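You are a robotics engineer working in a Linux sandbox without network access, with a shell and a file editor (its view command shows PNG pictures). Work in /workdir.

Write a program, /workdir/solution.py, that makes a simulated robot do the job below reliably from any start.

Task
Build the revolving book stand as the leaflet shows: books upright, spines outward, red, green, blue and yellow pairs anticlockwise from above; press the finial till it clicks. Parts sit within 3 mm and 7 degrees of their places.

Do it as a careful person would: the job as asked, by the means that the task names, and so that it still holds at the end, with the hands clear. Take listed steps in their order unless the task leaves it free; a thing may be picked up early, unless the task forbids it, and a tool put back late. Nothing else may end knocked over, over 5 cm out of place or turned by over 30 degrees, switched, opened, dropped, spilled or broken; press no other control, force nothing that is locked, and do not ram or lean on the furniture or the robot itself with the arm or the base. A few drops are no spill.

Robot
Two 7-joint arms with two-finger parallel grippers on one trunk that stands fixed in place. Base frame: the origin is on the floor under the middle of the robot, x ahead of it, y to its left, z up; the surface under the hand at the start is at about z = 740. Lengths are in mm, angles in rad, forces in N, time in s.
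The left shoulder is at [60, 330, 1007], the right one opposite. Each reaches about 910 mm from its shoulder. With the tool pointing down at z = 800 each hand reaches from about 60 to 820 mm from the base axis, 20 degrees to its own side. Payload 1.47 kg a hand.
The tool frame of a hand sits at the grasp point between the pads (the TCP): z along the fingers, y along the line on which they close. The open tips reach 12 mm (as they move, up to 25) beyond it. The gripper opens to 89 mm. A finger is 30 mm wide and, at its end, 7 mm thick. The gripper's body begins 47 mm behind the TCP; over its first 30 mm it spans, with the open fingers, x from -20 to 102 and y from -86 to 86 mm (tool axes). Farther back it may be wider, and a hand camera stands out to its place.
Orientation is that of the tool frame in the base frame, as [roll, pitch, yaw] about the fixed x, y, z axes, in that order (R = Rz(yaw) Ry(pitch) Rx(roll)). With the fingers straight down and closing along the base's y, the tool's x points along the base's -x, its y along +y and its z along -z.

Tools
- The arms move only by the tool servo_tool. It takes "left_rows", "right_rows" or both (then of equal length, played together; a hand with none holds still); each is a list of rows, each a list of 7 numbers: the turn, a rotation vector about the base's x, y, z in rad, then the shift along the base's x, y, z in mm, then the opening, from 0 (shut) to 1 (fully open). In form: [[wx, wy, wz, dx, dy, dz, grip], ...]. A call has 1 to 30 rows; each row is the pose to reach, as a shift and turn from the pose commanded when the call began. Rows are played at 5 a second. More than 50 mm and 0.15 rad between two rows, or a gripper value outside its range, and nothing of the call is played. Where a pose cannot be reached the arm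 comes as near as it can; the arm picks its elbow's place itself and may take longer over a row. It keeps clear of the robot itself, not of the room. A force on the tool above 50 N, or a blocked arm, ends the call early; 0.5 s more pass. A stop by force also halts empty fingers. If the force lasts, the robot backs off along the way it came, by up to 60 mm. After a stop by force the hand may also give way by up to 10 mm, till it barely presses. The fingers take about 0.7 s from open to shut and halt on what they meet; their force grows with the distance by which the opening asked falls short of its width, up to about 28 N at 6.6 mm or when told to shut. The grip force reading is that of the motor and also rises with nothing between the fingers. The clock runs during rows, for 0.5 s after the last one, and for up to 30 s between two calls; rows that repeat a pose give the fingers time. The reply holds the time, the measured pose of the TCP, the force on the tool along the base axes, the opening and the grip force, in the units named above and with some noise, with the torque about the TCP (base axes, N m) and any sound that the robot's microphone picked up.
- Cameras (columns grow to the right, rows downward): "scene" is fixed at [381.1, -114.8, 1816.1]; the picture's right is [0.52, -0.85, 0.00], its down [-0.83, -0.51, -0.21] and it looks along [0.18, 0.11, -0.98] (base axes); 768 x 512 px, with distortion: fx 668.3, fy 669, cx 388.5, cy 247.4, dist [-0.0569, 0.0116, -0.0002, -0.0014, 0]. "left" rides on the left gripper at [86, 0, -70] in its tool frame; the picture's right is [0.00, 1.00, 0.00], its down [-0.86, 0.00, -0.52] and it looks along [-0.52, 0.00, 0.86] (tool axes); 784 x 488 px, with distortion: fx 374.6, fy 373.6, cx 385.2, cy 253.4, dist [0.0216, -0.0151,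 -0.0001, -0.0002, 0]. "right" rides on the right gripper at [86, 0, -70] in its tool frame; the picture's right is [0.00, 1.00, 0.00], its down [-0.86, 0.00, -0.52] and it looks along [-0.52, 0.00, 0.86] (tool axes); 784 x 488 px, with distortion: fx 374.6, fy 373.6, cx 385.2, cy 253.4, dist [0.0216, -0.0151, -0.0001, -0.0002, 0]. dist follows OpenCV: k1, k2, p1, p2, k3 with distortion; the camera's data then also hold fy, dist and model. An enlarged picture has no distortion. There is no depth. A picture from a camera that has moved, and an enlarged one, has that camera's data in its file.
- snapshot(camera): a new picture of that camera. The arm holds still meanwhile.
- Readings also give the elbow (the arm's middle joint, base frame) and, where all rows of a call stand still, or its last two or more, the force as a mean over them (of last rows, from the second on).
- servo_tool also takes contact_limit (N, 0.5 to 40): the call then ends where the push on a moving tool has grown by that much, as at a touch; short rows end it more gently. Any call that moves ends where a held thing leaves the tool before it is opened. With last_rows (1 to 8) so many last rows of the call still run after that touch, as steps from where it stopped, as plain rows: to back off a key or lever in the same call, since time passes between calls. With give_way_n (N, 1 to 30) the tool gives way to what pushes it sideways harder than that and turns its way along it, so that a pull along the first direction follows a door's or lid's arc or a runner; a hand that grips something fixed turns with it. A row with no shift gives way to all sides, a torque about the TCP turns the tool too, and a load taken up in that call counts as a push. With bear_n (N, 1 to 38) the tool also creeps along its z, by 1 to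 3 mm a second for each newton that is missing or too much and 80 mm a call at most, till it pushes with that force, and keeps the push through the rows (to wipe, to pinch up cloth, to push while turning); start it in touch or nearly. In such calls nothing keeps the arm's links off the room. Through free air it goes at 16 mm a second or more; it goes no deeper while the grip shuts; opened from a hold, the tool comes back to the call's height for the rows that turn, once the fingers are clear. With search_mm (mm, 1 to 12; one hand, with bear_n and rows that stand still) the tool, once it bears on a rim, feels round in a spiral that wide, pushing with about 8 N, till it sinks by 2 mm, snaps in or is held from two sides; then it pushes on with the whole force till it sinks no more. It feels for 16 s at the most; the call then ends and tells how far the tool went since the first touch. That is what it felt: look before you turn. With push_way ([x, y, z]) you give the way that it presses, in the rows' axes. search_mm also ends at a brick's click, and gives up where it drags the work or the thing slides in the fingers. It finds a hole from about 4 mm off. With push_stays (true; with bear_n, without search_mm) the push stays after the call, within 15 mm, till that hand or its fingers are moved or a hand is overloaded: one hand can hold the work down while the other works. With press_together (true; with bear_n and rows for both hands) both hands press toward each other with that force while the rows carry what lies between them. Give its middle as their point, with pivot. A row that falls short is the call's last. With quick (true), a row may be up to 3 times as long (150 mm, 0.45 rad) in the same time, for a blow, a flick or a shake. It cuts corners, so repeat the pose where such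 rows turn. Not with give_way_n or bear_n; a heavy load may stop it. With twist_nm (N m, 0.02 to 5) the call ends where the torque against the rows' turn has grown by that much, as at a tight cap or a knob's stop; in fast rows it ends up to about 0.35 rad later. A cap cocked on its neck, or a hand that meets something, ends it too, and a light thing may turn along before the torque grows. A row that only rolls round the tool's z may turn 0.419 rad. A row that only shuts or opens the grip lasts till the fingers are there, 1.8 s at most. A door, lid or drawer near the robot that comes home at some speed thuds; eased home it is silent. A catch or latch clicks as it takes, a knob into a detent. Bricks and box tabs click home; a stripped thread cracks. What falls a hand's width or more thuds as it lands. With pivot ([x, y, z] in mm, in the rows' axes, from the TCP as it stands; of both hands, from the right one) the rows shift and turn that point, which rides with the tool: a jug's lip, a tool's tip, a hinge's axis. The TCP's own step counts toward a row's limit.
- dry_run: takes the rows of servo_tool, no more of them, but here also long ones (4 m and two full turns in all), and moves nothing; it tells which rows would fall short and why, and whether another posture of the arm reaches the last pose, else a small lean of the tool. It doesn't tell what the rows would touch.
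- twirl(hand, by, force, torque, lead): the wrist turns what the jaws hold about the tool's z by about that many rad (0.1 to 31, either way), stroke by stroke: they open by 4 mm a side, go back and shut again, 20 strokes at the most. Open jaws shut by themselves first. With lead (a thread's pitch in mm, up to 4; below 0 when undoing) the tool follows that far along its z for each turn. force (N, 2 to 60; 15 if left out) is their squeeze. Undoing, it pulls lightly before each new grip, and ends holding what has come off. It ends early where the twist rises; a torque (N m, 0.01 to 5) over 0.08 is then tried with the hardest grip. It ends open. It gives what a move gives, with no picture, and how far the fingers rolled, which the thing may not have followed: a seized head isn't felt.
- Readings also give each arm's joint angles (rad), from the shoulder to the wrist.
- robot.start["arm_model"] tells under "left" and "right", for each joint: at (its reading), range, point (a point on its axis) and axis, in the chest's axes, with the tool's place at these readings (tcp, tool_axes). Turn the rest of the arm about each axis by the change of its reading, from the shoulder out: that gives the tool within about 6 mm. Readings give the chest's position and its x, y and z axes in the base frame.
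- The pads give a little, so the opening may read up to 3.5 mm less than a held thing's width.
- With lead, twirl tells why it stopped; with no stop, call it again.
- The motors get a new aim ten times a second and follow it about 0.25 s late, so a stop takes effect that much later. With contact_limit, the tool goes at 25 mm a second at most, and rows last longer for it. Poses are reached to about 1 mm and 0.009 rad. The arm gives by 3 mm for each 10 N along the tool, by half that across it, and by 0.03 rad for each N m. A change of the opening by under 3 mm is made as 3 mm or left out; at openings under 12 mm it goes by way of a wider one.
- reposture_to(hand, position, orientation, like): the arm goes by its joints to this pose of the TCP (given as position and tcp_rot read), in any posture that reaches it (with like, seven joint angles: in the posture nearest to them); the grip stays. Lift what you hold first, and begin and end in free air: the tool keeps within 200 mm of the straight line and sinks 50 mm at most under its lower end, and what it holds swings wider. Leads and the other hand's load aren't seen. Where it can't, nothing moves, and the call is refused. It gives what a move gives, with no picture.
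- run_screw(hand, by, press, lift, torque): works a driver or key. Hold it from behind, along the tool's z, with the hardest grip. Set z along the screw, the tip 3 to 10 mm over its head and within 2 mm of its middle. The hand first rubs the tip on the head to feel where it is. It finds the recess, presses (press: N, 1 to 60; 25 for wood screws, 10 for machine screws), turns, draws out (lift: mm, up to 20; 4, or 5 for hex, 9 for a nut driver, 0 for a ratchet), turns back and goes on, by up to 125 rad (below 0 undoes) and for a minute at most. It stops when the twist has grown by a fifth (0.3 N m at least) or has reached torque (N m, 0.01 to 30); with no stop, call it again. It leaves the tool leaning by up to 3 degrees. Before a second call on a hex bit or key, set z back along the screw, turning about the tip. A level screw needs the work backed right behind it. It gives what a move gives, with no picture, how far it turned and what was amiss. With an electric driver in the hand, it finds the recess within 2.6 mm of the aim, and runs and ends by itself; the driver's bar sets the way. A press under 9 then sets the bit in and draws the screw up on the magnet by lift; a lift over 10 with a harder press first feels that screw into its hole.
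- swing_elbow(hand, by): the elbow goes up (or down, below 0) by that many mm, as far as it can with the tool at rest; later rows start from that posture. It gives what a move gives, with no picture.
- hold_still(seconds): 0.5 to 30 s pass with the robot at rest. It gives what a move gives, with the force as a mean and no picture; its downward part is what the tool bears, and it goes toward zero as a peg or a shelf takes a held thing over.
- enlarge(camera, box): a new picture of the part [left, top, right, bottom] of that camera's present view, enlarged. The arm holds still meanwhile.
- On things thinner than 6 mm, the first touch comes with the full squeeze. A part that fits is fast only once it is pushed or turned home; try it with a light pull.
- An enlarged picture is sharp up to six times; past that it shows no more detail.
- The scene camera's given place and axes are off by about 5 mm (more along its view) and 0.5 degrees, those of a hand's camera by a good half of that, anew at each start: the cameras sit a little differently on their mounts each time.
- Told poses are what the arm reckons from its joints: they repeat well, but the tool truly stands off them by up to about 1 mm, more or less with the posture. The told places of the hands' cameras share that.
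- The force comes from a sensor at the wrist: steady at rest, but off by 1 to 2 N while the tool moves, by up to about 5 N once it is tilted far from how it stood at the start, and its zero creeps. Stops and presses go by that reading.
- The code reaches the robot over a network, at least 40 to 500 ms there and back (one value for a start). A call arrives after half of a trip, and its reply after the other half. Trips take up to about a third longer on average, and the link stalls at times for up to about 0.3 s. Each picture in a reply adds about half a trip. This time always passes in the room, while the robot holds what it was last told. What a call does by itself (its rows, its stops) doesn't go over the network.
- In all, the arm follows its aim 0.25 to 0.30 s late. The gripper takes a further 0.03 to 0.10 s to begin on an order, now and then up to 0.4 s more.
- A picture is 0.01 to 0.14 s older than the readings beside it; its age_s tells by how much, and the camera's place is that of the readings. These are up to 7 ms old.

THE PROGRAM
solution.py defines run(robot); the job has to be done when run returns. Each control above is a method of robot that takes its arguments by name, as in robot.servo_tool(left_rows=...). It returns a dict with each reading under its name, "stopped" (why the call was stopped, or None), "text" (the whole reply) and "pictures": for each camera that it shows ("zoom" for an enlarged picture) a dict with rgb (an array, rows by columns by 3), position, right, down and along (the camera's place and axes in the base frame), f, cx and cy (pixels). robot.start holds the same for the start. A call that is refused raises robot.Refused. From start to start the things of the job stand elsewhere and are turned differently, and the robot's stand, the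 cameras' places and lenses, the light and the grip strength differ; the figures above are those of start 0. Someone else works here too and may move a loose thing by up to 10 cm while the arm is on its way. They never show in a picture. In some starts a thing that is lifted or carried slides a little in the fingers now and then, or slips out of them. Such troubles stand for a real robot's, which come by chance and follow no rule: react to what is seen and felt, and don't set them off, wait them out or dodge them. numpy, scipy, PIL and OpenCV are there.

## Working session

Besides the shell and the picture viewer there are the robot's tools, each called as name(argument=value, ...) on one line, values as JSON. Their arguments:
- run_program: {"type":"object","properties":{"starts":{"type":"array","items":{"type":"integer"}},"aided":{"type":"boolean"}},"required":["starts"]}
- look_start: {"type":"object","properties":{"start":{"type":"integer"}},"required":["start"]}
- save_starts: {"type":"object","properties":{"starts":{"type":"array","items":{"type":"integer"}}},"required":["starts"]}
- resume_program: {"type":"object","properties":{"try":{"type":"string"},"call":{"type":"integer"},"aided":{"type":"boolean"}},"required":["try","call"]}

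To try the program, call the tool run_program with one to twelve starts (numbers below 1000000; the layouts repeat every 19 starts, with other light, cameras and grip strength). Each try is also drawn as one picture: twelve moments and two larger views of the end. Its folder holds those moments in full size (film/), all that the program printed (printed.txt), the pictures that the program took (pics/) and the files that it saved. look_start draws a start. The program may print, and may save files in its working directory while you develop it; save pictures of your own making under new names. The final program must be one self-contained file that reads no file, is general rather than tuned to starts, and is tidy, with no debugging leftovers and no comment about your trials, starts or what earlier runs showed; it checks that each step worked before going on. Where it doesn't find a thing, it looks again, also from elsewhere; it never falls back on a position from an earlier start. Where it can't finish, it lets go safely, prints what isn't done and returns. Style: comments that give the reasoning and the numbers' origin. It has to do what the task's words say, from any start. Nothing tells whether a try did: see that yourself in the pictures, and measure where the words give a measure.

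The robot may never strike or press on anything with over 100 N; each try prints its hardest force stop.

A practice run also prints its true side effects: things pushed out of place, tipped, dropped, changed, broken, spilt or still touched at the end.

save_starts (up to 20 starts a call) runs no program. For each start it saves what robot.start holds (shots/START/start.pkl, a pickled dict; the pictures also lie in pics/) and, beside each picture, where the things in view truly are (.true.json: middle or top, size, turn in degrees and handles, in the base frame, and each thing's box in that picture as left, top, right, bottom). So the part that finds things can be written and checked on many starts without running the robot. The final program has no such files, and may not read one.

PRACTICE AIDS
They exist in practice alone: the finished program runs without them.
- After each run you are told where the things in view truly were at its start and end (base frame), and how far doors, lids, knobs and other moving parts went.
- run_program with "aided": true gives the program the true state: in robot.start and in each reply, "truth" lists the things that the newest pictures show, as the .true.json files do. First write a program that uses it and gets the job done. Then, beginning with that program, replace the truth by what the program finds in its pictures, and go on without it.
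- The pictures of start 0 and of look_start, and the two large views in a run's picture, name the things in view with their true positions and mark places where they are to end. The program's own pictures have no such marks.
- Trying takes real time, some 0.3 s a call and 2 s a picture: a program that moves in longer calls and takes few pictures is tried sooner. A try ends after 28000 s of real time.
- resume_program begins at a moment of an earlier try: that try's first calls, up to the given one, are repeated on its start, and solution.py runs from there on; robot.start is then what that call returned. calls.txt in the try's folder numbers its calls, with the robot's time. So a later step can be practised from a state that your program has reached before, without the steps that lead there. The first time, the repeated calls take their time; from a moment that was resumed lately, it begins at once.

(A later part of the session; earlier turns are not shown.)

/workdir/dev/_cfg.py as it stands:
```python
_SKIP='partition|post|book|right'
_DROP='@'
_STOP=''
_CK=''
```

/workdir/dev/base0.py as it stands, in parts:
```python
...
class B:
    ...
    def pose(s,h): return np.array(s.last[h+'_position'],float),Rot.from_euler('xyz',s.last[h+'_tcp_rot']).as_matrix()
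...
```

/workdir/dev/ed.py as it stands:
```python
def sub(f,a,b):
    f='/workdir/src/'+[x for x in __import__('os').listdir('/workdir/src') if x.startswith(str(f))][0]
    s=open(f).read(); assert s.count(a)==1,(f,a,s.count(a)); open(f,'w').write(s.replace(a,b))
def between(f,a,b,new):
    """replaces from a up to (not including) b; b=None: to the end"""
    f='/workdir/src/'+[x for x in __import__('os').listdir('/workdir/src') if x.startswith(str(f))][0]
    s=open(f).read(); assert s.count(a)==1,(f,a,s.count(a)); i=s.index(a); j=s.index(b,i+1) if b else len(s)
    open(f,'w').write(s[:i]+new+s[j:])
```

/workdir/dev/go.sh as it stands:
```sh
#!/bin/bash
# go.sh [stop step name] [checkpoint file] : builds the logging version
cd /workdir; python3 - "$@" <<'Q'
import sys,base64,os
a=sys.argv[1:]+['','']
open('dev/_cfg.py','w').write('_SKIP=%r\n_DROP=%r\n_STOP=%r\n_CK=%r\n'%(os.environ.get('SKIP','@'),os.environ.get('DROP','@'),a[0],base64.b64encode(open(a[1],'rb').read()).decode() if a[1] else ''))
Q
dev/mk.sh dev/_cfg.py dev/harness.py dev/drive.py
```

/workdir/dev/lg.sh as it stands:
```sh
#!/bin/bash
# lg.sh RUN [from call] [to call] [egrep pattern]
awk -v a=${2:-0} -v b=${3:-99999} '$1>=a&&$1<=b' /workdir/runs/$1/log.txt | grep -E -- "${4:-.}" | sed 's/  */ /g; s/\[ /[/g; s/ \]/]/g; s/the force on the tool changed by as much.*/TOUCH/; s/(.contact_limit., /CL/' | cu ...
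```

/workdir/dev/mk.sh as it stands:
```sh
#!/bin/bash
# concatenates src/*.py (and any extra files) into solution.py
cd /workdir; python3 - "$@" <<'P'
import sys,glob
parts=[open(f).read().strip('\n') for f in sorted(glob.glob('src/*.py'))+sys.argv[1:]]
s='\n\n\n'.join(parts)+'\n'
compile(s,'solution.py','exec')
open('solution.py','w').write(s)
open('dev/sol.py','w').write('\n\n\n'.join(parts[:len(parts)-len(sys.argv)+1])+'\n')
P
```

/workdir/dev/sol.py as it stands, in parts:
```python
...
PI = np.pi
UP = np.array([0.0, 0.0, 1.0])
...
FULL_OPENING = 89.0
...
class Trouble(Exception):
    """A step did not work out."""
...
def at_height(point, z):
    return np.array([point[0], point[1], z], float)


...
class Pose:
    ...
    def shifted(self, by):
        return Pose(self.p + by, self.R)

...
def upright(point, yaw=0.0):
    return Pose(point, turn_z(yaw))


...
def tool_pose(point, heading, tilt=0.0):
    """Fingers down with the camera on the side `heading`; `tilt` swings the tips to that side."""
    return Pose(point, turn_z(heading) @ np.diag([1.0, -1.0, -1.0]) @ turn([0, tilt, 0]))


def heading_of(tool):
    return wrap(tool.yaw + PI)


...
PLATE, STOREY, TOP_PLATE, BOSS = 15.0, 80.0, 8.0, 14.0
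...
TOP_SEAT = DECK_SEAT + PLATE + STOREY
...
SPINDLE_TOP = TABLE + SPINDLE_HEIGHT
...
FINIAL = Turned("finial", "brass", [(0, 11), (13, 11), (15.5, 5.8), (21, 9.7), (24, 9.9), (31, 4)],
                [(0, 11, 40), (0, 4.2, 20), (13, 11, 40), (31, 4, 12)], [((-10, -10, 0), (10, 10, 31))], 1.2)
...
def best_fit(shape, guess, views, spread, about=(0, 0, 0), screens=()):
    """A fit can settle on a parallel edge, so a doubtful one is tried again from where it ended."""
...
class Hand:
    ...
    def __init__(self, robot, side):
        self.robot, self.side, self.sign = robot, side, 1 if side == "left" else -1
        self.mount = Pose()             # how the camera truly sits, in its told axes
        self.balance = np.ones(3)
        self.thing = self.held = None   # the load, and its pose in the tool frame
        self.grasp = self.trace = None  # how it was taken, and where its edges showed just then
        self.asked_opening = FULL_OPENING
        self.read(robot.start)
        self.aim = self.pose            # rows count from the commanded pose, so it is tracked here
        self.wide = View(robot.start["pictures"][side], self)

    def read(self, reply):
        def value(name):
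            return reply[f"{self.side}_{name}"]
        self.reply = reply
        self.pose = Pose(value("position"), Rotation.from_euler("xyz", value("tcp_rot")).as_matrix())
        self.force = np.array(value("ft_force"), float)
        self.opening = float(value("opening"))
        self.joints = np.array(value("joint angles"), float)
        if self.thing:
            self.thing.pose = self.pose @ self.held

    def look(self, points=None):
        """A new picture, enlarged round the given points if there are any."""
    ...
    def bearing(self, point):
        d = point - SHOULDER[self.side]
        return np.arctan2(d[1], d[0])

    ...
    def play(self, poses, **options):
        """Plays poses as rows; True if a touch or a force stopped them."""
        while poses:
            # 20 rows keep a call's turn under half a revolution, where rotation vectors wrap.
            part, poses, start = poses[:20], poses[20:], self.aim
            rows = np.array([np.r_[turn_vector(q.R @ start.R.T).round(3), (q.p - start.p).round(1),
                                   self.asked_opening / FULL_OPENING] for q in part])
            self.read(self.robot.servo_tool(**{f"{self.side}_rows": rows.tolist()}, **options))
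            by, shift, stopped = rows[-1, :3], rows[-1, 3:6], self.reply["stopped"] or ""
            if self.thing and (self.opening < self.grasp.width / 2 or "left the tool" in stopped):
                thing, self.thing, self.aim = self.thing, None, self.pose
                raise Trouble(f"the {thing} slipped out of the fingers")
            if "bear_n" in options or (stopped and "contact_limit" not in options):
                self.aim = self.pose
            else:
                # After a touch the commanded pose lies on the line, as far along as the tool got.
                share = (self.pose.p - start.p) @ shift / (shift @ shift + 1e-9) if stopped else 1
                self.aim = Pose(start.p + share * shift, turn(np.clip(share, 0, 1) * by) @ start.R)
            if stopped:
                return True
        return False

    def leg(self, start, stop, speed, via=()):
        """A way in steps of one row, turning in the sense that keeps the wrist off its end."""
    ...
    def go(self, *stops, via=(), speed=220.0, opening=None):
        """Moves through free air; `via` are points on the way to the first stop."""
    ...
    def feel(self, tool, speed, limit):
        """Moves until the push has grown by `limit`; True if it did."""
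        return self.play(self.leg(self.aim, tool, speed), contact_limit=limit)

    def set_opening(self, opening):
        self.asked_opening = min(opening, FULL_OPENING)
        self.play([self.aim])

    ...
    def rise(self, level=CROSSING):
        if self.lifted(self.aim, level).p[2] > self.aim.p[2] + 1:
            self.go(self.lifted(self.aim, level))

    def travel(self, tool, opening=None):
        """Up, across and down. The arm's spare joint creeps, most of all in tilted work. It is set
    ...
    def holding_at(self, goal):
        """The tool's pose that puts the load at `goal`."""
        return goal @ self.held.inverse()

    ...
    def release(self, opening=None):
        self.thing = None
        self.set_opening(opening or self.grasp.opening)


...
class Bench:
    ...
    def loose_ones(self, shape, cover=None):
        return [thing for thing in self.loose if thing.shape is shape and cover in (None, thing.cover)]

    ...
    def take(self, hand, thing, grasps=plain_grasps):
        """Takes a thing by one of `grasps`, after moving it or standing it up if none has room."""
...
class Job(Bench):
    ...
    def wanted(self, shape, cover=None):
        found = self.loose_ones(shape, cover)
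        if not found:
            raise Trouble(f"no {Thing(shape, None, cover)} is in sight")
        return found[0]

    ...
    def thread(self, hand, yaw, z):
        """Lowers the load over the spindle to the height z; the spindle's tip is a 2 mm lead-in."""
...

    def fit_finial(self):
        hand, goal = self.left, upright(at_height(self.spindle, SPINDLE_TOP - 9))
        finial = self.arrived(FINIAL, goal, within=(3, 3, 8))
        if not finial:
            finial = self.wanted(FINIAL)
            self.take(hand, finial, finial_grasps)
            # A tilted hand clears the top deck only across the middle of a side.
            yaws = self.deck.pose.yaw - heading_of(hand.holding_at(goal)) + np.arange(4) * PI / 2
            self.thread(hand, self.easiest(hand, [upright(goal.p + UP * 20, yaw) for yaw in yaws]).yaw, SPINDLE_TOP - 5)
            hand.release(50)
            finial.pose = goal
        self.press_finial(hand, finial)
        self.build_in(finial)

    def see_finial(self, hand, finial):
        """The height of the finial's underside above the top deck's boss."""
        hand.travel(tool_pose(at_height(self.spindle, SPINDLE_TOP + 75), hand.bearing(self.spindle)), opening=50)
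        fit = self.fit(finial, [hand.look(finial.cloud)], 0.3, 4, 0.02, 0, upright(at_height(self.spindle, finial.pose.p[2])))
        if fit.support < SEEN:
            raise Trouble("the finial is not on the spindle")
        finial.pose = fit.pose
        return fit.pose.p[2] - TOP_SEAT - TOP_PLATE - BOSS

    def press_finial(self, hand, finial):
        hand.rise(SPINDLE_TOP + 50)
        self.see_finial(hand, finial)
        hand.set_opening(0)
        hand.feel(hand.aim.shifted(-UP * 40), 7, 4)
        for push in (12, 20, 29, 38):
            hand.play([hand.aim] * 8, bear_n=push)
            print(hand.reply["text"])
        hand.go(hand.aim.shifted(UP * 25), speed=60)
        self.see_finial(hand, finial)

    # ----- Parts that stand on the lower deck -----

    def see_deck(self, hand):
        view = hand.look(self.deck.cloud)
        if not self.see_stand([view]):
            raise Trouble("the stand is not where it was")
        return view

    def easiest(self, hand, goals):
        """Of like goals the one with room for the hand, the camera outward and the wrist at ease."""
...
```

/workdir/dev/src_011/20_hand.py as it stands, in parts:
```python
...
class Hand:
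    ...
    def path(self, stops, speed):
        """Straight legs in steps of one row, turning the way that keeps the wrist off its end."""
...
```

```bash
cd /workdir && W=260 dev/lg.sh 012_start11 118 142 | grep -v -E '^(left|right|chest|clock)' | head -60; echo; W=230 dev/lg.sh 012_start0 136 153 | grep -v -E '^(left|right|chest|clock)' | head -40; cat dev/harness.py dev/drive.py
```

```text
118 279 . l ser 2 [-0.2 -0.1 -12.] -> [613.7, 117.4, 812.0] F [0.4, -0.2, 0.2] o 30.70 j357 [-0.15 0.11 2.13] 
119 281 . l ser 8 [-0. 0.1 -36.6] CL5) -> [613.3, 118.0, 775.0] F [0.2, -0.4, 0.3] o 30.70 j357 [-0.14 0.12 2.12] 
120 282 . l ser 1 [0. 0. 0.] -> [613.4, 118.0, 775.4] F [0.0, -0.4, 0.5] o 22.10 j357 [-0.14 0.12 2.12] 
121 282 fit#125 finial [42] s=0.87 [613.36 117.34 747.8] yaw 0.02 lean [-0.1 -0.03] step [-0.15 -0.3 -0.2] [0.03 -0.13 -0.]
122 284 . l ser 4 [-0. -0. 25.] -> [613.9, 117.5, 800.0] F [0.2, -0.1, -0.7] o 22.10 j357 [-0.15 0.11 2.13] 
123 286 . l ser 5 [0. 0. 148.7] -> [613.8, 118.0, 949.1] F [0.0, -0.4, -0.6] o 22.10 j357 [-0.17 0.08 2.15] 
124 290 . l ser 17 [-152.8 -192.7 -7.1] -> [460.6, -75.0, 941.2] F [0.4, -0.4, -0.3] o 22.10 j357 [0.2 -0.08 0.84] 
125 290 fit#126 finial [43] s=0.90 [460.2 -74.8 913.69] yaw -105.29 lean [-0.25 0.05] step [0.01 0.12 0.09] [0.02 0. 0.]
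125 290 fit#127 finial [43] s=0.90 [460.21 -74.81 913.69] yaw -105.29 lean [-0.26 0.05] step [0.01 0.01 -0.] [0.01 -0.01 0.]
125 290 SEE_LOAD finial n 29 moved [0.12 0.05 -0.09] [-0.01 0.03 -0.]
126 292 . l ser 2 [-0.1 0.1 -15.6] -> [460.9, -75.0, 925.9] F [0.1, -0.3, -0.3] o 22.10 j357 [0.2 -0.08 0.84] 
126 292 SETTLE [-0.06 0.2 -0.11] yaw 0.10 lean [0.15 0.13]
127 294 . l ser 3 [0. 0. -3.4] CL5) -> [461.1, -75.0, 922.2] F [0.2, -0.4, -0.4] o 22.10 j357 [0.2 -0.08 0.84] 
128 296 . l ser 6 [0. 0. -7.7] CL5) -> [460.7, -75.1, 914.4] F [0.0, -0.3, -0.4] o 22.10 j357 [0.2 -0.09 0.84] 
128 296 LOWER finial True [460.14 -74.8 886.89] 891.00
129 297 . l ser 1 [0. 0. 0.] -> [460.7, -75.0, 914.4] F [0.1, -0.3, 0.2] o 49.90 j357 [0.2 -0.09 0.84] 
130 299 . l ser 3 [0. 0. 56.2] -> [461.0, -74.8, 971.5] F [0.0, -0.2, 0.2] o 49.90 j357 [0.2 -0.07 0.83] 
131 301 . l ser 9 [-0.6 0.2 -0.1] -> [459.8, -74.8, 971.1] F [0.1, -0.2, 0.0] o 49.90 j357 [0.3 -0.11 0.07] 
132 301 fit#128 finial [44] s=0.96 [460.42 -74.41 885.65] yaw -0.00 lean [-0.19 0.11] step [0.23 0.33 -1.35] [-0.11 -0.19 0.]
132 301 SEE_FINIAL 2.65
133 303 . l ser 1 [0. 0. 0.] -> [459.8, -74.9, 971.1] F [0.1, -0.3, -0.1] o 0.00 j357 [0.3 -0.11 0.07] 
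134 308 . l ser 20 [0. 0. -27.6] CL4) -> [459.9, -75.1, 942.7] F [0.1, -0.5, 0.1] o 0.00 j357 [0.3 -0.12 0.07] 
135 309 . l ser 9 [0. 0. -12.4] CL4) -> [460.1, -75.3, 942.2] F [-0.1, -0.2, 0.7] o 0.00 j357 [0.3 -0.12 0.07] {'stopped': "stopped in row 3 (left hand): TOUCH
136 312 . l ser 8 [0. 0. 0.] ('bear_n', 12) -> [461.1, -76.2, 942.0] F [-1.9, 1.0, 12.2] o 0.00 j357 [0.3 -0.12 0.07] 
136 312 PRINT clock: 311.7
137 313 . l ser 8 [0. 0. 0.] ('bear_n', 20) -> [461.4, -76.7, 940.6] F [-0.8, 0.7, 2.9] o 0.00 j357 [0.3 -0.12 0.08] {'stopped': 'stopped in row 4 (left hand): the force on the tool passed its limit at 50 N (the readings are from after the stop); the commanded
137 313 PRINT clock: 313.2
138 316 . l ser 8 [0. 0. 0.] ('bear_n', 29) -> [461.3, -76.9, 940.9] F [-9.7, 10.9, 29.0] o 0.00 j357 [0.3 -0.13 0.08] {'stops so far': '1, the hardest at 50 N'}
138 316 PRINT clock: 315.6
139 318 . l ser 8 [0. 0. 0.] ('bear_n', 38) -> [461.4, -77.1, 940.9] F [-12.7, 14.4, 38.0] o 0.00 j357 [0.3 -0.13 0.08] {'stops so far': '1, the hardest at 50 N'}
139 318 PRINT clock: 318.0
140 320 . l ser 4 [0. 0. 25.] -> [461.4, -77.0, 941.0] F [0.1, -0.4, 0.4] o 0.00 j357 [0.3 -0.12 0.08] {'stops so far': '1, the hardest at 50 N'}
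140 320 PRINT the finial, attempt 1: the left arm fell short of its aim
141 321 . l ser 2 [0. 0. 5.2] -> [461.2, -77.1, 946.1] F [0.1, -0.4, -0.1] o 0.00 j357 [0.3 -0.12 0.08] {'stops so far': '1, the hardest at 50 N'}
142 325 . l ser 18 [32.3 84. 13.8] -> [493.8, 7.0, 959.7] F [-0.1, -0.5, 0.1] o 0.00 j357 [0.03 -0. 1.85] {'stops so far': '1, the hardest at 50 N'}

136 304 . l ser 3 [0. 0. -3.] CL5) -> [506.9, -20.3, 907.9] F [0.3, 0.2, 0.2] o 21.60 j357 [0.32 -2.07 2.63] 
137 306 . l ser 6 [0. 0. -8.] CL5) -> [507.2, -20.8, 901.4] F [-0.3, 0.7, 2.1] o 21.60 j357 [0.32 -2.08 2.64] 
137 306 LOWER finial True [527.19 -20.47 888.52] 891.00
138 308 . l ser 1 [0. 0. 0.] -> [507.1, -20.8, 899.9] F [0.3, 0.1, 0.4] o 49.60 j357 [0.32 -2.08 2.64] 
139 309 . l ser 3 [0. 0. 85.5] -> [506.9, -20.5, 985.5] F [0.2, 0.5, 0.3] o 49.60 j357 [0.34 -1.98 2.47] 
140 312 . l ser 11 [-56.8 0. 34.2] -> [450.2, -20.6, 1019.9] F [0.5, 0.4, 0.1] o 49.60 j357 [0.24 -0.04 0.76] 
141 313 . l rep 1 [0 0 0] -> [450.0, -20.9, 1019.6] F [0.5, 0.1, 0.3] o 49.60 j357 [0.03 -0.01 0.73] 
142 316 . l ser 8 [76.9 0.3 -49.] -> [527.4, -19.8, 970.1] F [0.4, 0.3, 0.2] o 49.60 j357 [0.06 -0.02 0.02] 
143 316 fit#127 finial [41] s=0.99 [526.98 -20.61 885.56] yaw -0.00 lean [-0.12 0.06] step [0.1 -0.29 -1.44] [-0.06 -0.12 -0.]
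143 316 SEE_FINIAL 2.56
144 318 . l ser 1 [0. 0. 0.] -> [527.3, -19.8, 970.3] F [0.2, 0.0, 0.1] o 0.00 j357 [0.06 -0.02 0.02] 
145 322 . l ser 20 [0. 0. -27.6] CL4) -> [527.4, -20.4, 942.8] F [0.2, 0.3, 0.7] o 0.00 j357 [0.06 -0.03 0.02] 
146 324 . l ser 9 [0. 0. -12.4] CL4) -> [527.6, -20.5, 941.1] F [0.1, 0.3, 0.7] o 0.00 j357 [0.07 -0.03 0.02] {'stopped': "stopped in row 5 (left hand): TOUCH
147 327 . l ser 8 [0. 0. 0.] ('bear_n', 12) -> [528.3, -21.3, 940.8] F [-0.6, 1.5, 11.9] o 0.00 j357 [0.07 -0.03 0.02] 
147 327 PRINT clock: 326.6
148 329 . l ser 8 [0. 0. 0.] ('bear_n', 20) -> [528.3, -21.4, 940.0] F [-3.6, 3.5, 20.3] o 0.00 j357 [0.07 -0.03 0.02] {'heard': 'snap'}
148 329 PRINT clock: 329.0
149 331 . l ser 8 [0. 0. 0.] ('bear_n', 29) -> [528.3, -21.4, 940.0] F [-7.1, 6.4, 28.6] o 0.00 j357 [0.07 -0.03 0.02] 
149 331 PRINT clock: 331.4
150 334 . l ser 8 [0. 0. 0.] ('bear_n', 38) -> [528.4, -21.5, 940.0] F [-10.8, 9.6, 37.5] o 0.00 j357 [0.07 -0.03 0.02] 
150 334 PRINT clock: 333.8
151 335 . l ser 4 [0. 0. 25.] -> [527.3, -20.7, 939.9] F [0.4, 1.0, 4.7] o 0.00 j357 [0.07 -0.03 0.02] 
151 335 PRINT the finial, attempt 1: the left arm fell short of its aim
152 336 . l ser 2 [0. 0. 6.2] -> [526.9, -20.2, 944.2] F [0.2, 0.1, 0.0] o 0.00 j357 [0.07 -0.03 0.02] 
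153 341 . l ser 18 [19.6 87.8 14.2] -> [546.9, 66.9, 957.9] F [0.1, 0.2, 0.1] o 0.00 j357 [-0.21 0.07 1.8] 
import pickle as _pk, time as _time, os as _os, traceback as _tb
np.set_printoptions(precision=2,suppress=True,linewidth=200)
_PLAN=[]; _RNG=[]; _JOB=[]; _LOG=[]; _VIEWS=[]; _CROPS=[]; _N=[0]; _T=[0.0]; _TRUTH=[None]; _FITS=[]
def log(*a):
    _LOG.append('%d %.0f '%(_N[0],_T[0])+' '.join(('%.2f'%x if isinstance(x,float) else str(x)) for x in a))
    open('log.txt','a').write(_LOG[-1]+'\n')
def ps(p): return '%s yaw %.2f lean %s'%(p.p,np.degrees(p.yaw),np.degrees(np.arcsin(np.clip(p.R[:2,2],-1,1))))
class _Spy:
    def __init__(s,r): s.r=r; s.start=r.start; s.Refused=r.Refused
    def __getattr__(s,n):
        f=getattr(s.r,n)
        def g(**k):
            _N[0]+=1
            drop=False
            if _PLAN and n=='servo_tool' and _JOB[0].working.thing:
                h=_JOB[0].working; key=h.side+'_rows'
                if len(k[key])>_PLAN[0]:
                    i=_PLAN.pop(); drop=True; k=dict({key:k[key][:i+2]}); log('DROP',h.thing)
                    for row in k[key][i:]: row[6]=(h.grasp.width+12)/89
                else: _PLAN[0]-=len(k[key])
            try:
                r=f(**k)
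                if drop: _N[0]+=1; r=dict(f(**{key:[[0]*7]}),stopped='the held thing left the tool')
            except Exception as e: log('REFUSED',n,e); raise
            _T[0]=r.get('clock',_T[0])
            if r.get('truth'): _TRUTH[0]=r['truth']
            if n in('servo_tool','reposture_to'):
                side=k.get('hand') or ('left' if 'left_rows' in k else 'right'); rows=k.get(side+'_rows',[[0]*7])
                opt={a:b for a,b in k.items() if a in('contact_limit','bear_n','search_mm','give_way_n')}
                ex={a:b for a,b in r.items() if not(a.startswith(('left','right','chest')) or a in('clock','text','pictures','truth')) and b}
                log('  .',side[0],n[:3],len(rows),np.round(rows[-1][3:6],1),*opt.items(),'->',r[side+'_position'],'F',r[side+'_ft_force'],'o',r[side+'_opening'],'j357',np.array(r[side+'_joint angles'])[[2,4,6]],ex or '')
            return r
        return g
_vi=View.__init__
def _vinit(s,pic,hand):
    _vi(s,pic,hand); s.n=len(_VIEWS)
    _VIEWS.append(dict(side=hand.side,call=_N[0],jpg=cv2.imencode('.jpg',np.ascontiguousarray(pic['rgb'],np.uint8),[1,98,cv2.IMWRITE_JPEG_SAMPLING_FACTOR,cv2.IMWRITE_JPEG_SAMPLING_FACTOR_444])[1],pic={k:v for k,v in pic.items() if k!='rgb'},tool=(hand.pose.p,hand.pose.R),opening=hand.opening,truth=_TRUTH[0],load=hand.thing and (hand.thing.shape.name,hand.thing.pose.p,hand.thing.pose.R)))
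View.__init__=_vinit
_bf=best_fit
def best_fit(shape,guess,views,spread,about=(0,0,0),screens=()):
    f=_bf(shape,guess,views,spread,about,screens)
    log('fit#%d'%len(_FITS),shape.name,[getattr(v,'n',-1) for v in views],'s=%.2f'%f.support,ps(f.pose),'step',f.step[:3],np.degrees(f.step[3:]))
    _FITS.append(dict(shape=shape.name,guess=(guess.p,guess.R),pose=(f.pose.p,f.pose.R),views=[getattr(v,'n',-1) for v in views],spread=spread,about=about,support=f.support,screens=[(t.shape.name,t.pose.p,t.pose.R) for t in screens]))
    return f
_print=print
def print(*a): log('PRINT',*a); _print(*a)
def _dump(hands):
    _pk.dump(dict(views=_VIEWS,fits=_FITS,mount={h.side:(h.mount.p,h.mount.R) for h in hands},balance={h.side:h.balance for h in hands}),open('dump.pkl','wb'))
import re as _re, io as _io, zlib as _zl
_SH={s.name:s for s in (FOOT,RING,LOWER_DECK,TOP_DECK,PARTITION,POST,FINIAL,BOOK)}
class _P(_pk.Pickler):
    def persistent_id(s,o):
        if isinstance(o,Shape): return o.name
        if isinstance(o,_Spy): return 'robot'
def _vget(s):
    d=dict(s.__dict__); d.pop('smooth'); d.pop('masks',None); d['rgb']=cv2.imencode('.jpg',s.rgb,[1,95])[1]; return d
def _vset(s,d):
    s.__dict__.update(d); s.rgb=cv2.imdecode(d['rgb'],1); s.smooth=cv2.GaussianBlur(s.rgb.astype(np.float32),(0,0),0.9); s.masks={}
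View.__getstate__=_vget; View.__setstate__=_vset
import sys as _sys, types as _ty
_m=_ty.ModuleType('_ck'); _sys.modules['_ck']=_m
for _c in (Job,Hand,View,Pose,Thing,Grasp): _c.__module__='_ck'; setattr(_m,_c.__name__,_c)
def _wrap(cls,name,show):
    f=getattr(cls,name)
    def g(s,*a,**k):
        r=f(s,*a,**k); log(name.upper(),*show(s,r,*a)); return r
    setattr(cls,name,g)
_wrap(Bench,'restock',lambda s,r,*a:['missing',[(k.name,c) for k,c in s.missing() if k in a[2]],len(s.fixtures),'; '.join('%s %s %.0f%s'%(t,t.pose.p.round(),np.degrees(t.pose.yaw),'' if t.stands else ' up %s'%t.pose.R[2]) for t in s.loose[::-1] if t.shape in a[2])])
_pick=Bench.pick
def _pick2(s,h,t):
    g=s.trying
    log('PICK',t,ps(t.pose),'up',t.pose.R[2],'bottom',float(t.bottom),*(['grasp',ps(g),'w',float(g.width),'room',float(h.room(s.obstacles(t),g,g.opening)),'cost',float(g.cost),'set',float(g.set_tilt)] if g else []))
    return _pick(s,h,t)
Bench.pick=_pick2
_wrap(Job,'see_finial',lambda s,r,*a:[float(r)])
_wrap(Bench,'calibrate_on',lambda s,r,h,d:[h.mount.p,np.degrees(turn_vector(h.mount.R))])
_sl=Bench.see_load
def _sl2(s,h):
    was=h.held
    try: _sl(s,h)
    finally: log('SEE_LOAD',h.thing,'n',len(h.trace.edges),'moved',h.held.p-was.p,np.degrees(turn_vector(h.held.R@was.R.T)))
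Bench.see_load=_sl2
_wrap(Hand,'lower',lambda s,r,*a:[s.thing,r,s.thing.pose.p,float(a[0])])
_wrap(Hand,'settle',lambda s,r,*a:[ps(a[0].inverse()@s.thing.pose)])
_wrap(Job,'see_book',lambda s,r,*a:[ps(r)])
_att=Job.attempt
def _attempt(s,name,hand,step):
    if name==_STOP: raise SystemExit
    if _re.search(_SKIP,name): return True
    log('STEP',name)
    _PLAN[:]=[int(_RNG[0].integers(2,55))] if _re.search(_DROP,name) else []
    b=_io.BytesIO(); _P(b).dump((s,name,_N[0])); open('ck_%d.pkl'%_N[0],'wb').write(b.getvalue())
    return _att(s,name,hand,step)
Job.attempt=_attempt
def run(robot):
    robot=_Spy(robot)
    if _CK:
        class U(_pk.Unpickler):
            def persistent_load(s,i): return robot if i=='robot' else _SH[i]
        import base64
        job,first,_N[0]=U(_io.BytesIO(base64.b64decode(_CK))).load()
    else: job,first=Job(robot),None
    _JOB[:]=[job]; _RNG[:]=[np.random.default_rng(int(abs(sum(robot.start['left_position'])*10)+robot.start['pictures']['left']['rgb'].sum()%1000))]
    try:
        steps=list(job.steps()); k=[n for n,_,_ in steps].index(first) if first else 0
        if hasattr(job,'work'): job.work(steps[k:])
        else:
            for st in steps[k:]: job.attempt(*st)
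    except SystemExit: pass
    except Trouble as t: print(t)
    except Exception: print(_tb.format_exc()[-700:])
    _dump([job.left,job.right])
```

```bash
cd /workdir && cat src/10_base.py src/12_shapes.py; cat dev/ed.py
```

```text
"""Builds the revolving book stand in the leaflet's order."""
import itertools
from collections import Counter
from functools import partial

import cv2
import numpy as np
from scipy import ndimage
from scipy.spatial import cKDTree
from scipy.spatial.transform import Rotation

PI = np.pi
UP = np.array([0.0, 0.0, 1.0])
TABLE = 740.0
TRAY = 748.0
FULL_OPENING = 89.0
SHOULDER = {"left": np.array([60.0, 330.0, 1007.0]), "right": np.array([60.0, -330.0, 1007.0])}
CAMERA_TILT = 0.543


class Trouble(Exception):
    """A step did not work out."""


def turn(vector):
    return Rotation.from_rotvec(np.array(vector, float)).as_matrix()


def turn_z(angle):
    c, s = np.cos(angle), np.sin(angle)
    return np.array([[c, -s, 0.0], [s, c, 0.0], [0.0, 0.0, 1.0]])


def turn_vector(matrix):
    return Rotation.from_matrix(matrix).as_rotvec()


def wrap(angle, period=2 * PI):
    return (angle + period / 2) % period - period / 2


def norm(vector):
    return float(np.linalg.norm(vector))


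def unit(vector):
    return vector / norm(vector)


def grid(*axes):
    return np.stack(np.meshgrid(*axes, indexing="ij"), axis=-1).reshape(-1, len(axes)).astype(float)


def at_height(point, z):
    return np.array([point[0], point[1], z], float)


def distances(points, others):
    """How far each point is from the nearest of the others, seen from above."""
    return cKDTree(others[:, :2]).query(points[:, :2])[0]


class Pose:
    """A place p and axes R; `a @ b` chains two poses, `a(points)` carries points along."""

    def __init__(self, p=(0, 0, 0), R=np.eye(3)):
        self.p, self.R = np.array(p, float), np.array(R, float)

    def __call__(self, points):
        return np.asarray(points, float) @ self.R.T + self.p

    def __matmul__(self, other):
        return Pose(self(other.p), self.R @ other.R)

    def inverse(self):
        return Pose(-self.p @ self.R, self.R.T)

    def shifted(self, by):
        return Pose(self.p + by, self.R)

    def angle_to(self, other):
        return norm(turn_vector(self.R @ other.R.T))

    @property
    def yaw(self):
        """Taken from the y axis, which stays level when a hand tilts about its closing line."""
        return float(np.arctan2(-self.R[0, 1], self.R[1, 1]))


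def upright(point, yaw=0.0):
    return Pose(point, turn_z(yaw))


def nudged(pose, step, about=(0, 0, 0)):
    """The pose after a shift and a turn (six numbers) in its own axes, about a point of its own."""
    R = turn(step[3:])
    return pose @ Pose(np.add(step[:3], about) - R @ about, R)


def tool_pose(point, heading, tilt=0.0):
    """Fingers down with the camera on the side `heading`; `tilt` swings the tips to that side."""
    return Pose(point, turn_z(heading) @ np.diag([1.0, -1.0, -1.0]) @ turn([0, tilt, 0]))


def heading_of(tool):
    return wrap(tool.yaw + PI)


def tip_reach(opening):
    """How far the tips stand beyond the TCP: they swing on 55 mm links, from 25 mm at an
    opening of 18 mm to 12 mm when fully open."""
    return np.sqrt(55.0 ** 2 - ((opening - 18.0) / 2) ** 2) - 30.0
# ---------------------------------------------------------------------------------------------
# Shapes. Sizes were measured in enlarged hand-camera pictures of the kit. Each part's frame
# lies in the middle of its underside with z up.
# ---------------------------------------------------------------------------------------------

FOOT_HEIGHT, SPINDLE_HEIGHT, RING_HEIGHT = 18.0, 156.0, 8.0
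PLATE, STOREY, TOP_PLATE, BOSS = 15.0, 80.0, 8.0, 14.0
HOLE_AT, SLOT_AT, SLOT_DEPTH, PIN_DEPTH = 65.0, (44.0, -13.5), 9.0, 8.0
DECK_SEAT = TABLE + FOOT_HEIGHT + RING_HEIGHT
TOP_SEAT = DECK_SEAT + PLATE + STOREY
POST_TIPS = TOP_SEAT + 10
SPINDLE_TOP = TABLE + SPINDLE_HEIGHT


def line(a, b, count):
    """Edge samples are rows of a point and the edge's direction there."""
    a, b = np.array(a, float), np.array(b, float)
    shares = (np.arange(count) + 1) / (count + 1)
    return np.c_[a + np.outer(shares, b - a), np.tile((b - a) / norm(b - a), (count, 1))]


def circle(centre, radius, count):
    a = np.arange(count) * 2 * PI / count
    return np.c_[centre + radius * np.c_[np.cos(a), np.sin(a), 0 * a], -np.sin(a), np.cos(a), 0 * a]


def fourfold(*samples):
    rows = np.vstack(samples).reshape(-1, 3)
    return np.vstack([(rows @ turn_z(k * PI / 2).T).reshape(-1, 6) for k in range(4)])


def box_corners(box):
    return grid(*zip(*box))


def box_edges(box, spacing):
    return np.vstack([line(a, b, max(8, int(norm(b - a) / spacing)))
                      for a, b in itertools.combinations(box_corners(box), 2) if (a != b).sum() == 1])


def behind_boxes(points, eye, boxes):
    """Which points a box hides. Boxes are shrunk by 0.3 mm so as not to hide their own edges."""
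    hidden = np.zeros(len(points), bool)
    way = eye - points + 1e-9
    for low, high in boxes:
        a, b = (np.add(low, 0.3) - points) / way, (np.add(high, -0.3) - points) / way
        enter, leave = np.minimum(a, b).max(1), np.maximum(a, b).min(1)
        hidden |= (enter < leave) & (leave > 0) & (enter < 1)
    return hidden


def gap_to(points, pose, boxes):
    """The gap between boxes at a pose and the nearest of these points."""
    q = pose.inverse()(points)
    return min(np.linalg.norm(np.maximum(np.maximum(low - q, q - high), 0), axis=1).min() for low, high in boxes)


class Shape:
    """A part's colour, its visible edges, boxes that block the view, and points that fill its bulk."""

    def __init__(self, name, colour, edges, boxes, bulk=None):
        self.name, self.colour, self.edges, self.boxes = name, colour, np.vstack(edges), boxes
        self.cloud = np.vstack([grid(*[np.linspace(a, b, int((b - a) / 7) + 2) for a, b in zip(*box)])
                                for box in bulk or boxes])
        self.middle = UP * self.cloud[:, 2].max() / 2

    @property
    def size(self):
        return np.ptp(self.cloud, axis=0)

    def outline(self, eye):
        return self.edges[~behind_boxes(self.edges[:, :3], eye, self.boxes)]


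class Turned(Shape):
    """A turned part, from its profile of (z, radius); its outline depends on the viewpoint."""

    def __init__(self, name, colour, profile, rims, boxes, spacing):
        super().__init__(name, colour, [circle((0, 0, z), r, count) for z, r, count in rims], boxes)
        self.profile = np.array(profile, float)
        self.flank = np.vstack([line((r0, 0, z0), (r1, 0, z1), max(1, int((z1 - z0) / spacing)))
                                for (z0, r0), (z1, r1) in zip(profile, profile[1:]) if z1 - z0 > 1])
        self.cloud = np.vstack([circle((0, 0, z), r, 4 * int(r / 4 + 2))[:, :3]
                                for a, b in zip(self.profile, self.profile[1:])
                                for z, r in np.linspace(a, b, int(norm(b - a) / 7) + 2)])

    def outline(self, eye):
        r, _, z, dr, _, dz = self.flank.T
        grazing = (r + dr / dz * (eye[2] - z)) / (np.hypot(eye[0], eye[1]) + 1e-9)
        samples = [self.edges]
        for side in (1, -1):
            a = np.arctan2(eye[1], eye[0]) + side * np.arccos(np.clip(grazing, -1, 1))
            c, s = np.cos(a), np.sin(a)
            samples.append(np.c_[r * c, r * s, z, dr * c, dr * s, dz][abs(grazing) < 1])
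        samples = np.vstack(samples)
        way = eye - samples[:, :3]
        way /= np.linalg.norm(way, axis=1, keepdims=True)
        ray = samples[:, None, :3] + np.geomspace(0.7, 150, 40)[:, None] * way[:, None]
        bulk = np.interp(ray[..., 2], *self.profile.T, left=0, right=0)
        return samples[~(np.hypot(ray[..., 0], ray[..., 1]) < bulk - 0.1).any(1)]


FOOT = Turned("foot", "wood", [(0, 70), (7.5, 70), (18, 55.5), (18.01, 4), (151, 4), (156, 2)],
              [(7.5, 70, 80), (156, 2, 16)],
              [((-x, -y, 0), (x, y, 13)) for x, y in ((69, 17), (61, 37), (50, 50), (37, 61), (17, 69))]
              + [((-4, -4, 13), (4, 4, 156))], 4)
RING = Turned("bearing ring", "brass", [(0, 18), (8, 18)], [(0, 18, 40), (8, 18, 60), (8, 4.4, 30)],
              [((-16, -16, 0), (16, 16, 8))], 3)
LOWER_DECK = Shape("lower deck", "wood", [
    fourfold(line((75, -75, 15), (75, 75, 15), 24), line((75, -75, 0), (75, 75, 0), 8),
             circle((HOLE_AT, HOLE_AT, 15), 4.25, 16),
             line((18, -10.75, 15), (70, -10.75, 15), 10), line((18, -16.25, 15), (70, -16.25, 15), 10),
             line((15.5, -15.5, 95), (15.5, 15.5, 95), 8)),
    circle((0, 0, 95), 4.55, 24)],
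    [((-75, -75, 0), (75, 75, 15)), ((-15.5, -15.5, 15), (15.5, 15.5, 95))])
TOP_DECK = Shape("top deck", "wood", [
    fourfold(line((75, -75, 8), (75, 75, 8), 24), line((75, -75, 0), (75, 75, 0), 8),
             circle((HOLE_AT, HOLE_AT, 8), 4.75, 20)),
    circle((0, 0, 22), 18, 30), circle((0, 0, 22), 4.4, 24)],
    [((-75, -75, 0), (75, 75, 8)), ((-13, -13, 8), (13, 13, 22))])
PARTITION_BOX = ((-25.85, -2.5, 0.1), (25.85, 2.5, 88.9))
PARTITION = Shape("partition", "pale", [box_edges(PARTITION_BOX, 5)], [PARTITION_BOX])
POST = Turned("post", "wood",
              [(0, 2), (4, 3.9), (8, 3.9), (8.01, 6.7), (17, 6.7), (19, 4.8), (22, 6.3), (26, 4.6), (42, 6.2),
               (54, 6.2), (70, 4.7), (75, 6.3), (79, 4.8), (81, 6.7), (89, 6.7), (89.01, 3.9), (94, 3.9),
               (98.2, 2.2)],
              [(8.01, 6.7, 30), (89, 6.7, 36), (98.2, 2.2, 16)], [((-6.5, -6.5, 0), (6.5, 6.5, 98))], 2.5)
FINIAL = Turned("finial", "brass", [(0, 11), (13, 11), (15.5, 5.8), (21, 9.7), (24, 9.9), (31, 4)],
                [(0, 11, 40), (0, 4.2, 20), (13, 11, 40), (31, 4, 12)], [((-10, -10, 0), (10, 10, 31))], 1.2)
FINIAL_DROOP = 0.11    # on its side it tips by this angle onto its bulb
# A book's spine faces its +x and bears a label near the top. The pages lie a little inside the covers.
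BOOK = Shape("book", "white", [
    *[line((-25, y, z), (23, y, z), 8) for y in (-12.05, 12.05) for z in (0.3, 70.1)],
    *[line((-23, y, 69.2), (21, y, 69.2), 14) for y in (-9.85, 9.85)],
    *[line((x, -9.5, z), (x, 9.5, z), 10) for x, z in ((-23.5, 1.5), (-23.5, 68.5), (21.3, 69.2), (24.7, 0.5))],
    *[line((x, side * y, 0), (x, side * y, 70), 8)
      for x, y in ((-24.2, 9.7), (-24.9, 11.9), (22.8, 12.1)) for side in (-1, 1)],
    line((24.2, -11, 69.3), (24.2, 11, 69.3), 5),
    *[line((25, -8.6, z), (25, 8.6, z), 8) for z in (44.3, 60.3)],
    *[line((25, y, 44.3), (25, y, 60.3), 5) for y in (-8.6, 8.6)]],
    [((-23.2, -11.6, 1.4), (24.4, 11.6, 68.3))], bulk=[((-25, -12, 0), (25, 12, 70))])
SAME_UPSIDE_DOWN = (RING, PARTITION, POST)


def finger_boxes(opening):
    """The fingers' bulk in the tool frame, as one hand's camera shows the other hand."""
    gap, tip = opening / 2, tip_reach(opening)
    finger = [((-15, gap, tip - 42), (15, gap + 6.5, tip)),                  # the thin end
              ((-8.5, gap, tip - 18), (8.5, gap + 15, tip - 7.5)),           # the rib on its back
              ((-15, gap, tip - 52), (15, gap + 15, tip - 18)),
              ((-15, gap, tip - 55), (15, gap + 20, tip - 41)),              # the linkage
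              ((-15, gap + 3, tip - 75), (15, gap + 36, tip - 52)),
              ((-15, gap + 20, tip - 85), (15, min(gap + 60, 86), tip - 62))]
    return finger + [((low[0], -high[1], low[2]), (high[0], -low[1], high[2])) for low, high in finger]


# Palm, wrist, camera and the camera's bracket.
BODY_BOXES = [((-28, -60, -85), (28, 60, -47)), ((-53, -55, -300), (42, 55, -83)),
              ((74, -16, -100), (110, 16, -58)), ((30, -10, -130), (90, 10, -80))]


def lowest(pose, boxes):
    return pose(np.vstack([box_corners(box) for box in boxes]))[:, 2].min()


class Thing:
    """A part and where it was last seen or put."""

    def __init__(self, shape, pose, cover=None):
        self.shape, self.pose, self.cover = shape, pose, cover
        self.home = None    # where it was last taken from
        self.seat = None    # its pose on the lower deck, once it is there

    def at(self, pose):
        return Thing(self.shape, pose, self.cover)

    @property
    def colours(self):
        return [self.shape.colour, self.cover] if self.cover else [self.shape.colour]

    @property
    def cloud(self):
        return self.pose(self.shape.cloud)

    @property
    def middle(self):
        return self.pose(self.shape.middle)

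    @property
    def bottom(self):
        return self.cloud[:, 2].min()

    @property
    def top(self):
        return self.cloud[:, 2].max()

    @property
    def stands(self):
        return self.pose.R[2, 2] > 0.85

    @property
    def slant(self):
        """The turn, in its own axes, that would lay it flat on its lowest face."""
        up = self.pose.R[2]
        return np.cross(np.sign(up) * (abs(up) == abs(up).max()), up)

    def turn_by(self, vector):
        self.pose = nudged(self.pose, np.r_[0, 0, 0, vector], self.shape.middle)

    def simplify(self):
        """Of poses that look alike, takes the one with z upward and, for a turned part, y level."""
        if self.shape in SAME_UPSIDE_DOWN and self.pose.R[2, 2] < -0.1:
            self.turn_by([0, PI, 0])
        if isinstance(self.shape, Turned) and not self.stands:
            self.turn_by([0, 0, np.arctan2(-self.pose.R[2, 1], -self.pose.R[2, 0])])

    def __str__(self):
        return f"{self.cover} {self.shape.name}" if self.cover else self.shape.name
def sub(f,a,b):
    f='/workdir/src/'+[x for x in __import__('os').listdir('/workdir/src') if x.startswith(str(f))][0]
    s=open(f).read(); assert s.count(a)==1,(f,a,s.count(a)); open(f,'w').write(s.replace(a,b))
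def between(f,a,b,new):
    """replaces from a up to (not including) b; b=None: to the end"""
    f='/workdir/src/'+[x for x in __import__('os').listdir('/workdir/src') if x.startswith(str(f))][0]
    s=open(f).read(); assert s.count(a)==1,(f,a,s.count(a)); i=s.index(a); j=s.index(b,i+1) if b else len(s)
    open(f,'w').write(s[:i]+new+s[j:])
```

```bash
cd /workdir && cat > /tmp/e.py <<'Q'
import sys; sys.path.insert(0,'dev')
from ed import *
between(40,'    def fit_finial(self):','    # ----- Parts that stand on the lower deck','''    def fit_finial(self):
        hand, goal = self.left, upright(at_height(self.spindle, FINIAL_SEAT))
        if any(finial.top < SPINDLE_TOP + 8 for finial in self.loose_ones(FINIAL)) or not self.see_finial(hand, goal):
            self.take(hand, self.wanted(FINIAL), finial_grasps)
            hand.clicked = False
            # A tilted hand clears the top deck only across the middle of a side.
            yaws = self.deck.pose.yaw - heading_of(hand.holding_at(goal)) + np.arange(4) * PI / 2
            self.thread(hand, self.easiest(hand, [upright(goal.p + UP * 20, yaw) for yaw in yaws]).yaw, SPINDLE_TOP - 5)
            hand.release(50)
            if not self.see_finial(hand, goal):
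                raise Trouble("the finial is not on the spindle")
        self.press_finial(hand)
        if not (hand.clicked and self.see_finial(hand, goal)):
            raise Trouble("the finial has not clicked home")

    def see_finial(self, hand, goal):
        """Goes above the spindle; True if the finial stands on it."""
        hand.rise(SPINDLE_TOP + 45)
        hand.travel(tool_pose(at_height(goal.p, SPINDLE_TOP + 70), hand.bearing(goal.p)), opening=50)
        return best_fit(FINIAL, goal, [hand.look(goal(FINIAL.cloud))], np.array([1, 1, 2, 0.02, 0.02, 0])).support > 0.6

    def press_finial(self, hand):
        """Presses with the shut fingertips, about 4 N harder at each step, until the click is heard.
        The arm bends sideways under the push, so it is steered not to drag the stand along."""
        hand.set_opening(0)
        above, idle = hand.aim, hand.force
        hand.feel(above.shifted(-UP * 18), 25, 4)
        hand.feel(above.shifted(-UP * 32), 7, 4)
        for _ in range(16):
            push = hand.force - idle
            if hand.clicked or push[2] > 37:
                break
            hand.play(hand.leg(hand.aim, hand.aim.shifted(at_height(0.15 * push, -2)), 4))
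        hand.go(above, speed=60)

''')
sub(12,"POST_TIPS = TOP_SEAT + 10\n","POST_TIPS = TOP_SEAT + 10\nFINIAL_SEAT = TOP_SEAT + TOP_PLATE + BOSS + 1\n")
sub(20,'''        self.asked_opening = FULL_OPENING
''','''        self.asked_opening = FULL_OPENING
        self.clicked = False
''')
sub(20,'''        if self.thing:
            self.thing.pose = self.pose @ self.held

    def look''','''        self.clicked |= any(sound in str(reply.get("heard")) for sound in ("snap", "click"))
        if self.thing:
            self.thing.pose = self.pose @ self.held

    def look''')
sub(20,'''if "bear_n" in options or (stopped and "contact_limit" not in options):''','''if stopped and "contact_limit" not in options:''')
Q
python3 /tmp/e.py && dev/go.sh && head -5 dev/_cfg.py && W=220 dev/lg.sh 012_start5 60 110 'PRINT|foot|RESTOCK|PICK|STEP' | head -50
```

```text
_SKIP='@'
_DROP='@'
_STOP=''
_CK=''
63 174 fit#86 foot [21] s=0.04 [461.02 -132.81 740.] yaw -0.00 lean [0. -0.] step [0.79 -2.54 0.] [0. 0. -0.]
63 174 PRINT the bearing ring, attempt 1: the foot is not where it was
85 213 fit#87 foot [22, 23, 24, 25] s=0.87 [367.79 -100.2 740.54] yaw -0.00 lean [-0.03 0.] step [-2.25 -0.2 0.54] [-0. -0.03 0.]
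85 213 fit#88 foot [22, 23, 24, 25] s=0.12 [269.08 -89.85 776.6] yaw 173.99 lean [83.73 -6.] step [-1.66 0.11 5.34] [-0.39 1.95 -0.]
85 213 fit#89 foot [22, 23, 24, 25] s=0.09 [402.66 -104.56 781.01] yaw 171.41 lean [-81.3 8.61] step [1.91 -0.21 -0.28] [2.67 1.23 -0.]
85 213 fit#90 foot [22, 23, 24, 25] s=0.09 [234.95 -77.8 789.98] yaw -7.57 lean [79.41 -7.49] step [1.95 4.77 2.89] [-2.03 7.73 0.]
85 213 fit#91 foot [22, 23, 24, 25] s=0.11 [261.2 -86.44 787.09] yaw -4.40 lean [83.76 -4.45] step [0.04 3.53 -2.98] [-1.2 4.23 0.]
85 213 fit#92 foot [22, 23, 24, 25] s=0.11 [389.03 -99.69 773.07] yaw 86.94 lean [-81.44 6.75] step [5.08 0.61 2.65] [4.99 -8.4 0.]
85 213 fit#93 foot [22, 23, 24, 25] s=0.10 [261.32 -85.15 784.41] yaw 173.94 lean [83. -6.02] step [-2. -4.53 -2.11] [1.64 -2.71 0.]
85 213 fit#94 foot [22, 23, 24, 25] s=0.10 [392.76 -98.54 774.39] yaw 77.57 lean [-76.53 12.96] step [1.15 0.9 0.01] [3.48 0.27 0.]
85 213 fit#95 foot [22, 23, 24, 25] s=0.11 [250.44 -101.11 781.35] yaw -2.08 lean [87.49 -2.05] step [2.78 -0.92 -1.85] [4.05 0.95 0.]
85 213 fit#96 foot [22, 23, 24, 25] s=0.11 [260.91 -71.27 772.16] yaw 158.77 lean [71.66 -18.01] step [4.15 -1.76 0.82] [-2.04 2.65 -0.]
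85 213 fit#97 foot [22, 23, 24, 25] s=0.09 [403.31 -101.52 783.54] yaw 173.64 lean [-81.93 6.35] step [3.98 0.65 0.84] [0.77 4.93 0.]
85 213 fit#98 foot [22, 23, 24, 25] s=0.09 [409.86 -107.41 786.13] yaw -168.90 lean [-79.7 10.09] step [-0.12 0.49 -3.93] [3.03 -4.97 0.]
85 213 fit#99 foot [22, 23, 24, 25] s=0.13 [396.2 -100.68 778.85] yaw 173.26 lean [-83.24 6.76] step [2.85 -6.02 2.15] [-7.54 0.27 -0.]
85 213 RESTOCK missing [] 2228 foot [368. -100. 741.] -0; finial [545. -40. 754.] 172 up [-0.99 -0. -0.11]; bearing ring [577. 79. 748.] -0; partition [397. 44. 748.] 90; partition [355. 45. 748.] 90; partition [481. 44.
87 226 fit#100 foot [26] s=0.92 [367.69 -100.3 739.76] yaw -0.00 lean [-0.13 0.06] step [-0.23 -0.01 -0.78] [-0.06 -0.1 -0.]
89 228 fit#101 foot [27] s=0.95 [367.44 -99.94 740.37] yaw 0.00 lean [-0.17 0.01] step [-0.31 0.29 0.61] [0.05 -0.04 -0.]
89 228 PICK foot [367.38 -99.97 740.] yaw 0.00 lean [-0. 0.] up [0. -0. 1.] bottom 740.00 grasp [367.38 -99.97 869.77] yaw -15.00 lean [0. -0.] w 8.00 room 15.00 cost 0.00 set 0.00
93 233 fit#102 foot [28] s=0.93 [367.81 -99.89 740.26] yaw 0.13 lean [-0.2 0.08] step [-0.02 0.02 0.26] [-0.05 -0.21 -0.]
102 252 LOWER foot True [376.06 -117.42 740.96] 740.00
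109 262 PICK bearing ring [577.73 79.02 748.] yaw -0.07 lean [-0. 0.] up [0. -0. 1.] bottom 748.00 grasp [577.73 79.02 773.46] yaw 74.93 lean [0. -0.] w 36.00 room 15.00 cost 0.00 set 0.00
```

```bash
cd /workdir && W=240 dev/lg.sh 012_start11 70 100 'PRINT|top deck|RESTOCK|PICK|STEP' | head -24
```

```text
78 197 STEP the top deck
80 201 fit#87 top deck [29] s=0.92 [400.28 257.31 746.87] yaw 2.39 lean [0.18 0.17] step [0.16 0.19 0.18] [0.1 0.17 0.02]
82 204 fit#88 top deck [30] s=0.23 [399.38 264.98 751.06] yaw 2.45 lean [0.2 0.1] step [-0.59 7.68 4.21] [0.06 0.02 0.06]
82 204 PRINT the top deck, attempt 1: the top deck is not where it was seen
91 220 fit#89 top deck [31, 32, 33, 34] s=0.95 [477.19 227.16 747.75] yaw 3.60 lean [-0.11 0.13] step [-0.82 0.22 2.75] [-0.13 -0.1 1.1]
91 220 fit#90 top deck [31, 32, 33, 34] s=0.25 [465.29 -79.31 865.04] yaw -0.62 lean [0.02 -0.03] step [5.19 -4.57 4.04] [0.03 0.02 -0.24]
91 220 fit#91 top deck [31, 32, 33, 34] s=0.41 [217.91 488.89 793.87] yaw -105.05 lean [0.49 -39.96] step [-0.81 1.06 -0.04] [-11.93 0. 5.96]
91 220 fit#92 top deck [31, 32, 33, 34] s=0.45 [208.25 479.83 800.91] yaw -91.54 lean [0.47 -40.4] step [-0.55 -0.94 -0.93] [-10.11 0.93 4.04]
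91 220 fit#93 top deck [31, 32, 33, 34] s=0.54 [628.39 534.27 806.68] yaw -29.27 lean [52.62 5.26] step [4.23 -1.58 -3.19] [-34.2 10.7 18.97]
91 220 fit#94 top deck [31, 32, 33, 34] s=0.95 [477.2 227.16 747.74] yaw -86.41 lean [-0.12 0.14] step [0.28 1. 8.91] [0.38 0.05 1.24]
91 220 fit#95 top deck [31, 32, 33, 34] s=0.24 [224.56 458.85 787.85] yaw 97.13 lean [-0.95 41.44] step [-1.94 4.24 0.03] [-10.38 -0.55 6.17]
91 220 fit#96 top deck [31, 32, 33, 34] s=0.45 [170.91 501.74 786.74] yaw -77.28 lean [-16.08 -20.04] step [-4.91 -3.9 2.83] [8.01 9.13 -2.57]
91 220 fit#97 top deck [31, 32, 33, 34] s=0.25 [203.83 474.93 783.82] yaw 165.29 lean [-0.41 40.38] step [5.44 2.02 1.34] [3.86 14.38 6.36]
91 220 fit#98 top deck [31, 32, 33, 34] s=0.47 [234.79 464.75 804.3] yaw -2.05 lean [0.81 -41.53] step [4. -5.21 1.6] [-0.02 -5.25 2.84]
91 220 fit#99 top deck [31, 32, 33, 34] s=0.76 [477.65 227.3 759.29] yaw -86.31 lean [-3.01 -0.1] step [0.19 0.22 7.26] [1.25 -2.29 0.63]
91 220 fit#100 top deck [31, 32, 33, 34] s=0.35 [456.04 545.98 840.09] yaw -59.00 lean [-44.24 24.84] step [5.36 -0.1 -1.2] [-8.08 8.24 -9.82]
91 220 fit#101 top deck [31, 32, 33, 34] s=0.17 [188.62 496.36 776.86] yaw -144.08 lean [15.95 23.78] step [1.49 -3.3 4.64] [-7.74 -0.09 1.29]
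91 220 fit#102 top deck [31, 32, 33, 34] s=0.25 [223.22 500.04 786.29] yaw -109.13 lean [-6.52 -38.72] step [-0.34 -3.51 -1.61] [-4.24 -9.66 6.39]
91 220 RESTOCK missing [] 2228 top deck [477. 227. 748.] 4; finial [615. 118. 747.] -0; partition [485. 113. 748.] 92; partition [359. 107. 748.] 92; partition [401. 109. 749.] 92; partition [444. 111. 748.] 92; post [380. -409. 748.] 0; po
94 239 fit#103 top deck [35] s=0.98 [477.13 227.31 747.77] yaw 3.70 lean [-0.27 -0.1] step [-0.09 0.11 0.02] [0.21 -0.18 0.1]
96 242 fit#104 top deck [36] s=0.96 [476.65 226.95 747.42] yaw 3.67 lean [-0.22 -0.09] step [-0.49 -0.33 -0.35] [-0.01 0.05 -0.02]
96 242 PICK top deck [476.57 227.33 748.] yaw 3.67 lean [-0. -0.] up [0. 0. 1.] bottom 748.00 grasp [476.57 227.33 781.76] yaw -86.33 lean [0. 0.] w 36.00 room 15.00 cost 0.00 set 0.00
100 247 fit#105 top deck [37] s=0.99 [476.47 227.1 747.37] yaw 3.70 lean [-0.18 -0.05] step [-0.12 -0.24 -0.63] [0.04 -0.03 0.02]
```

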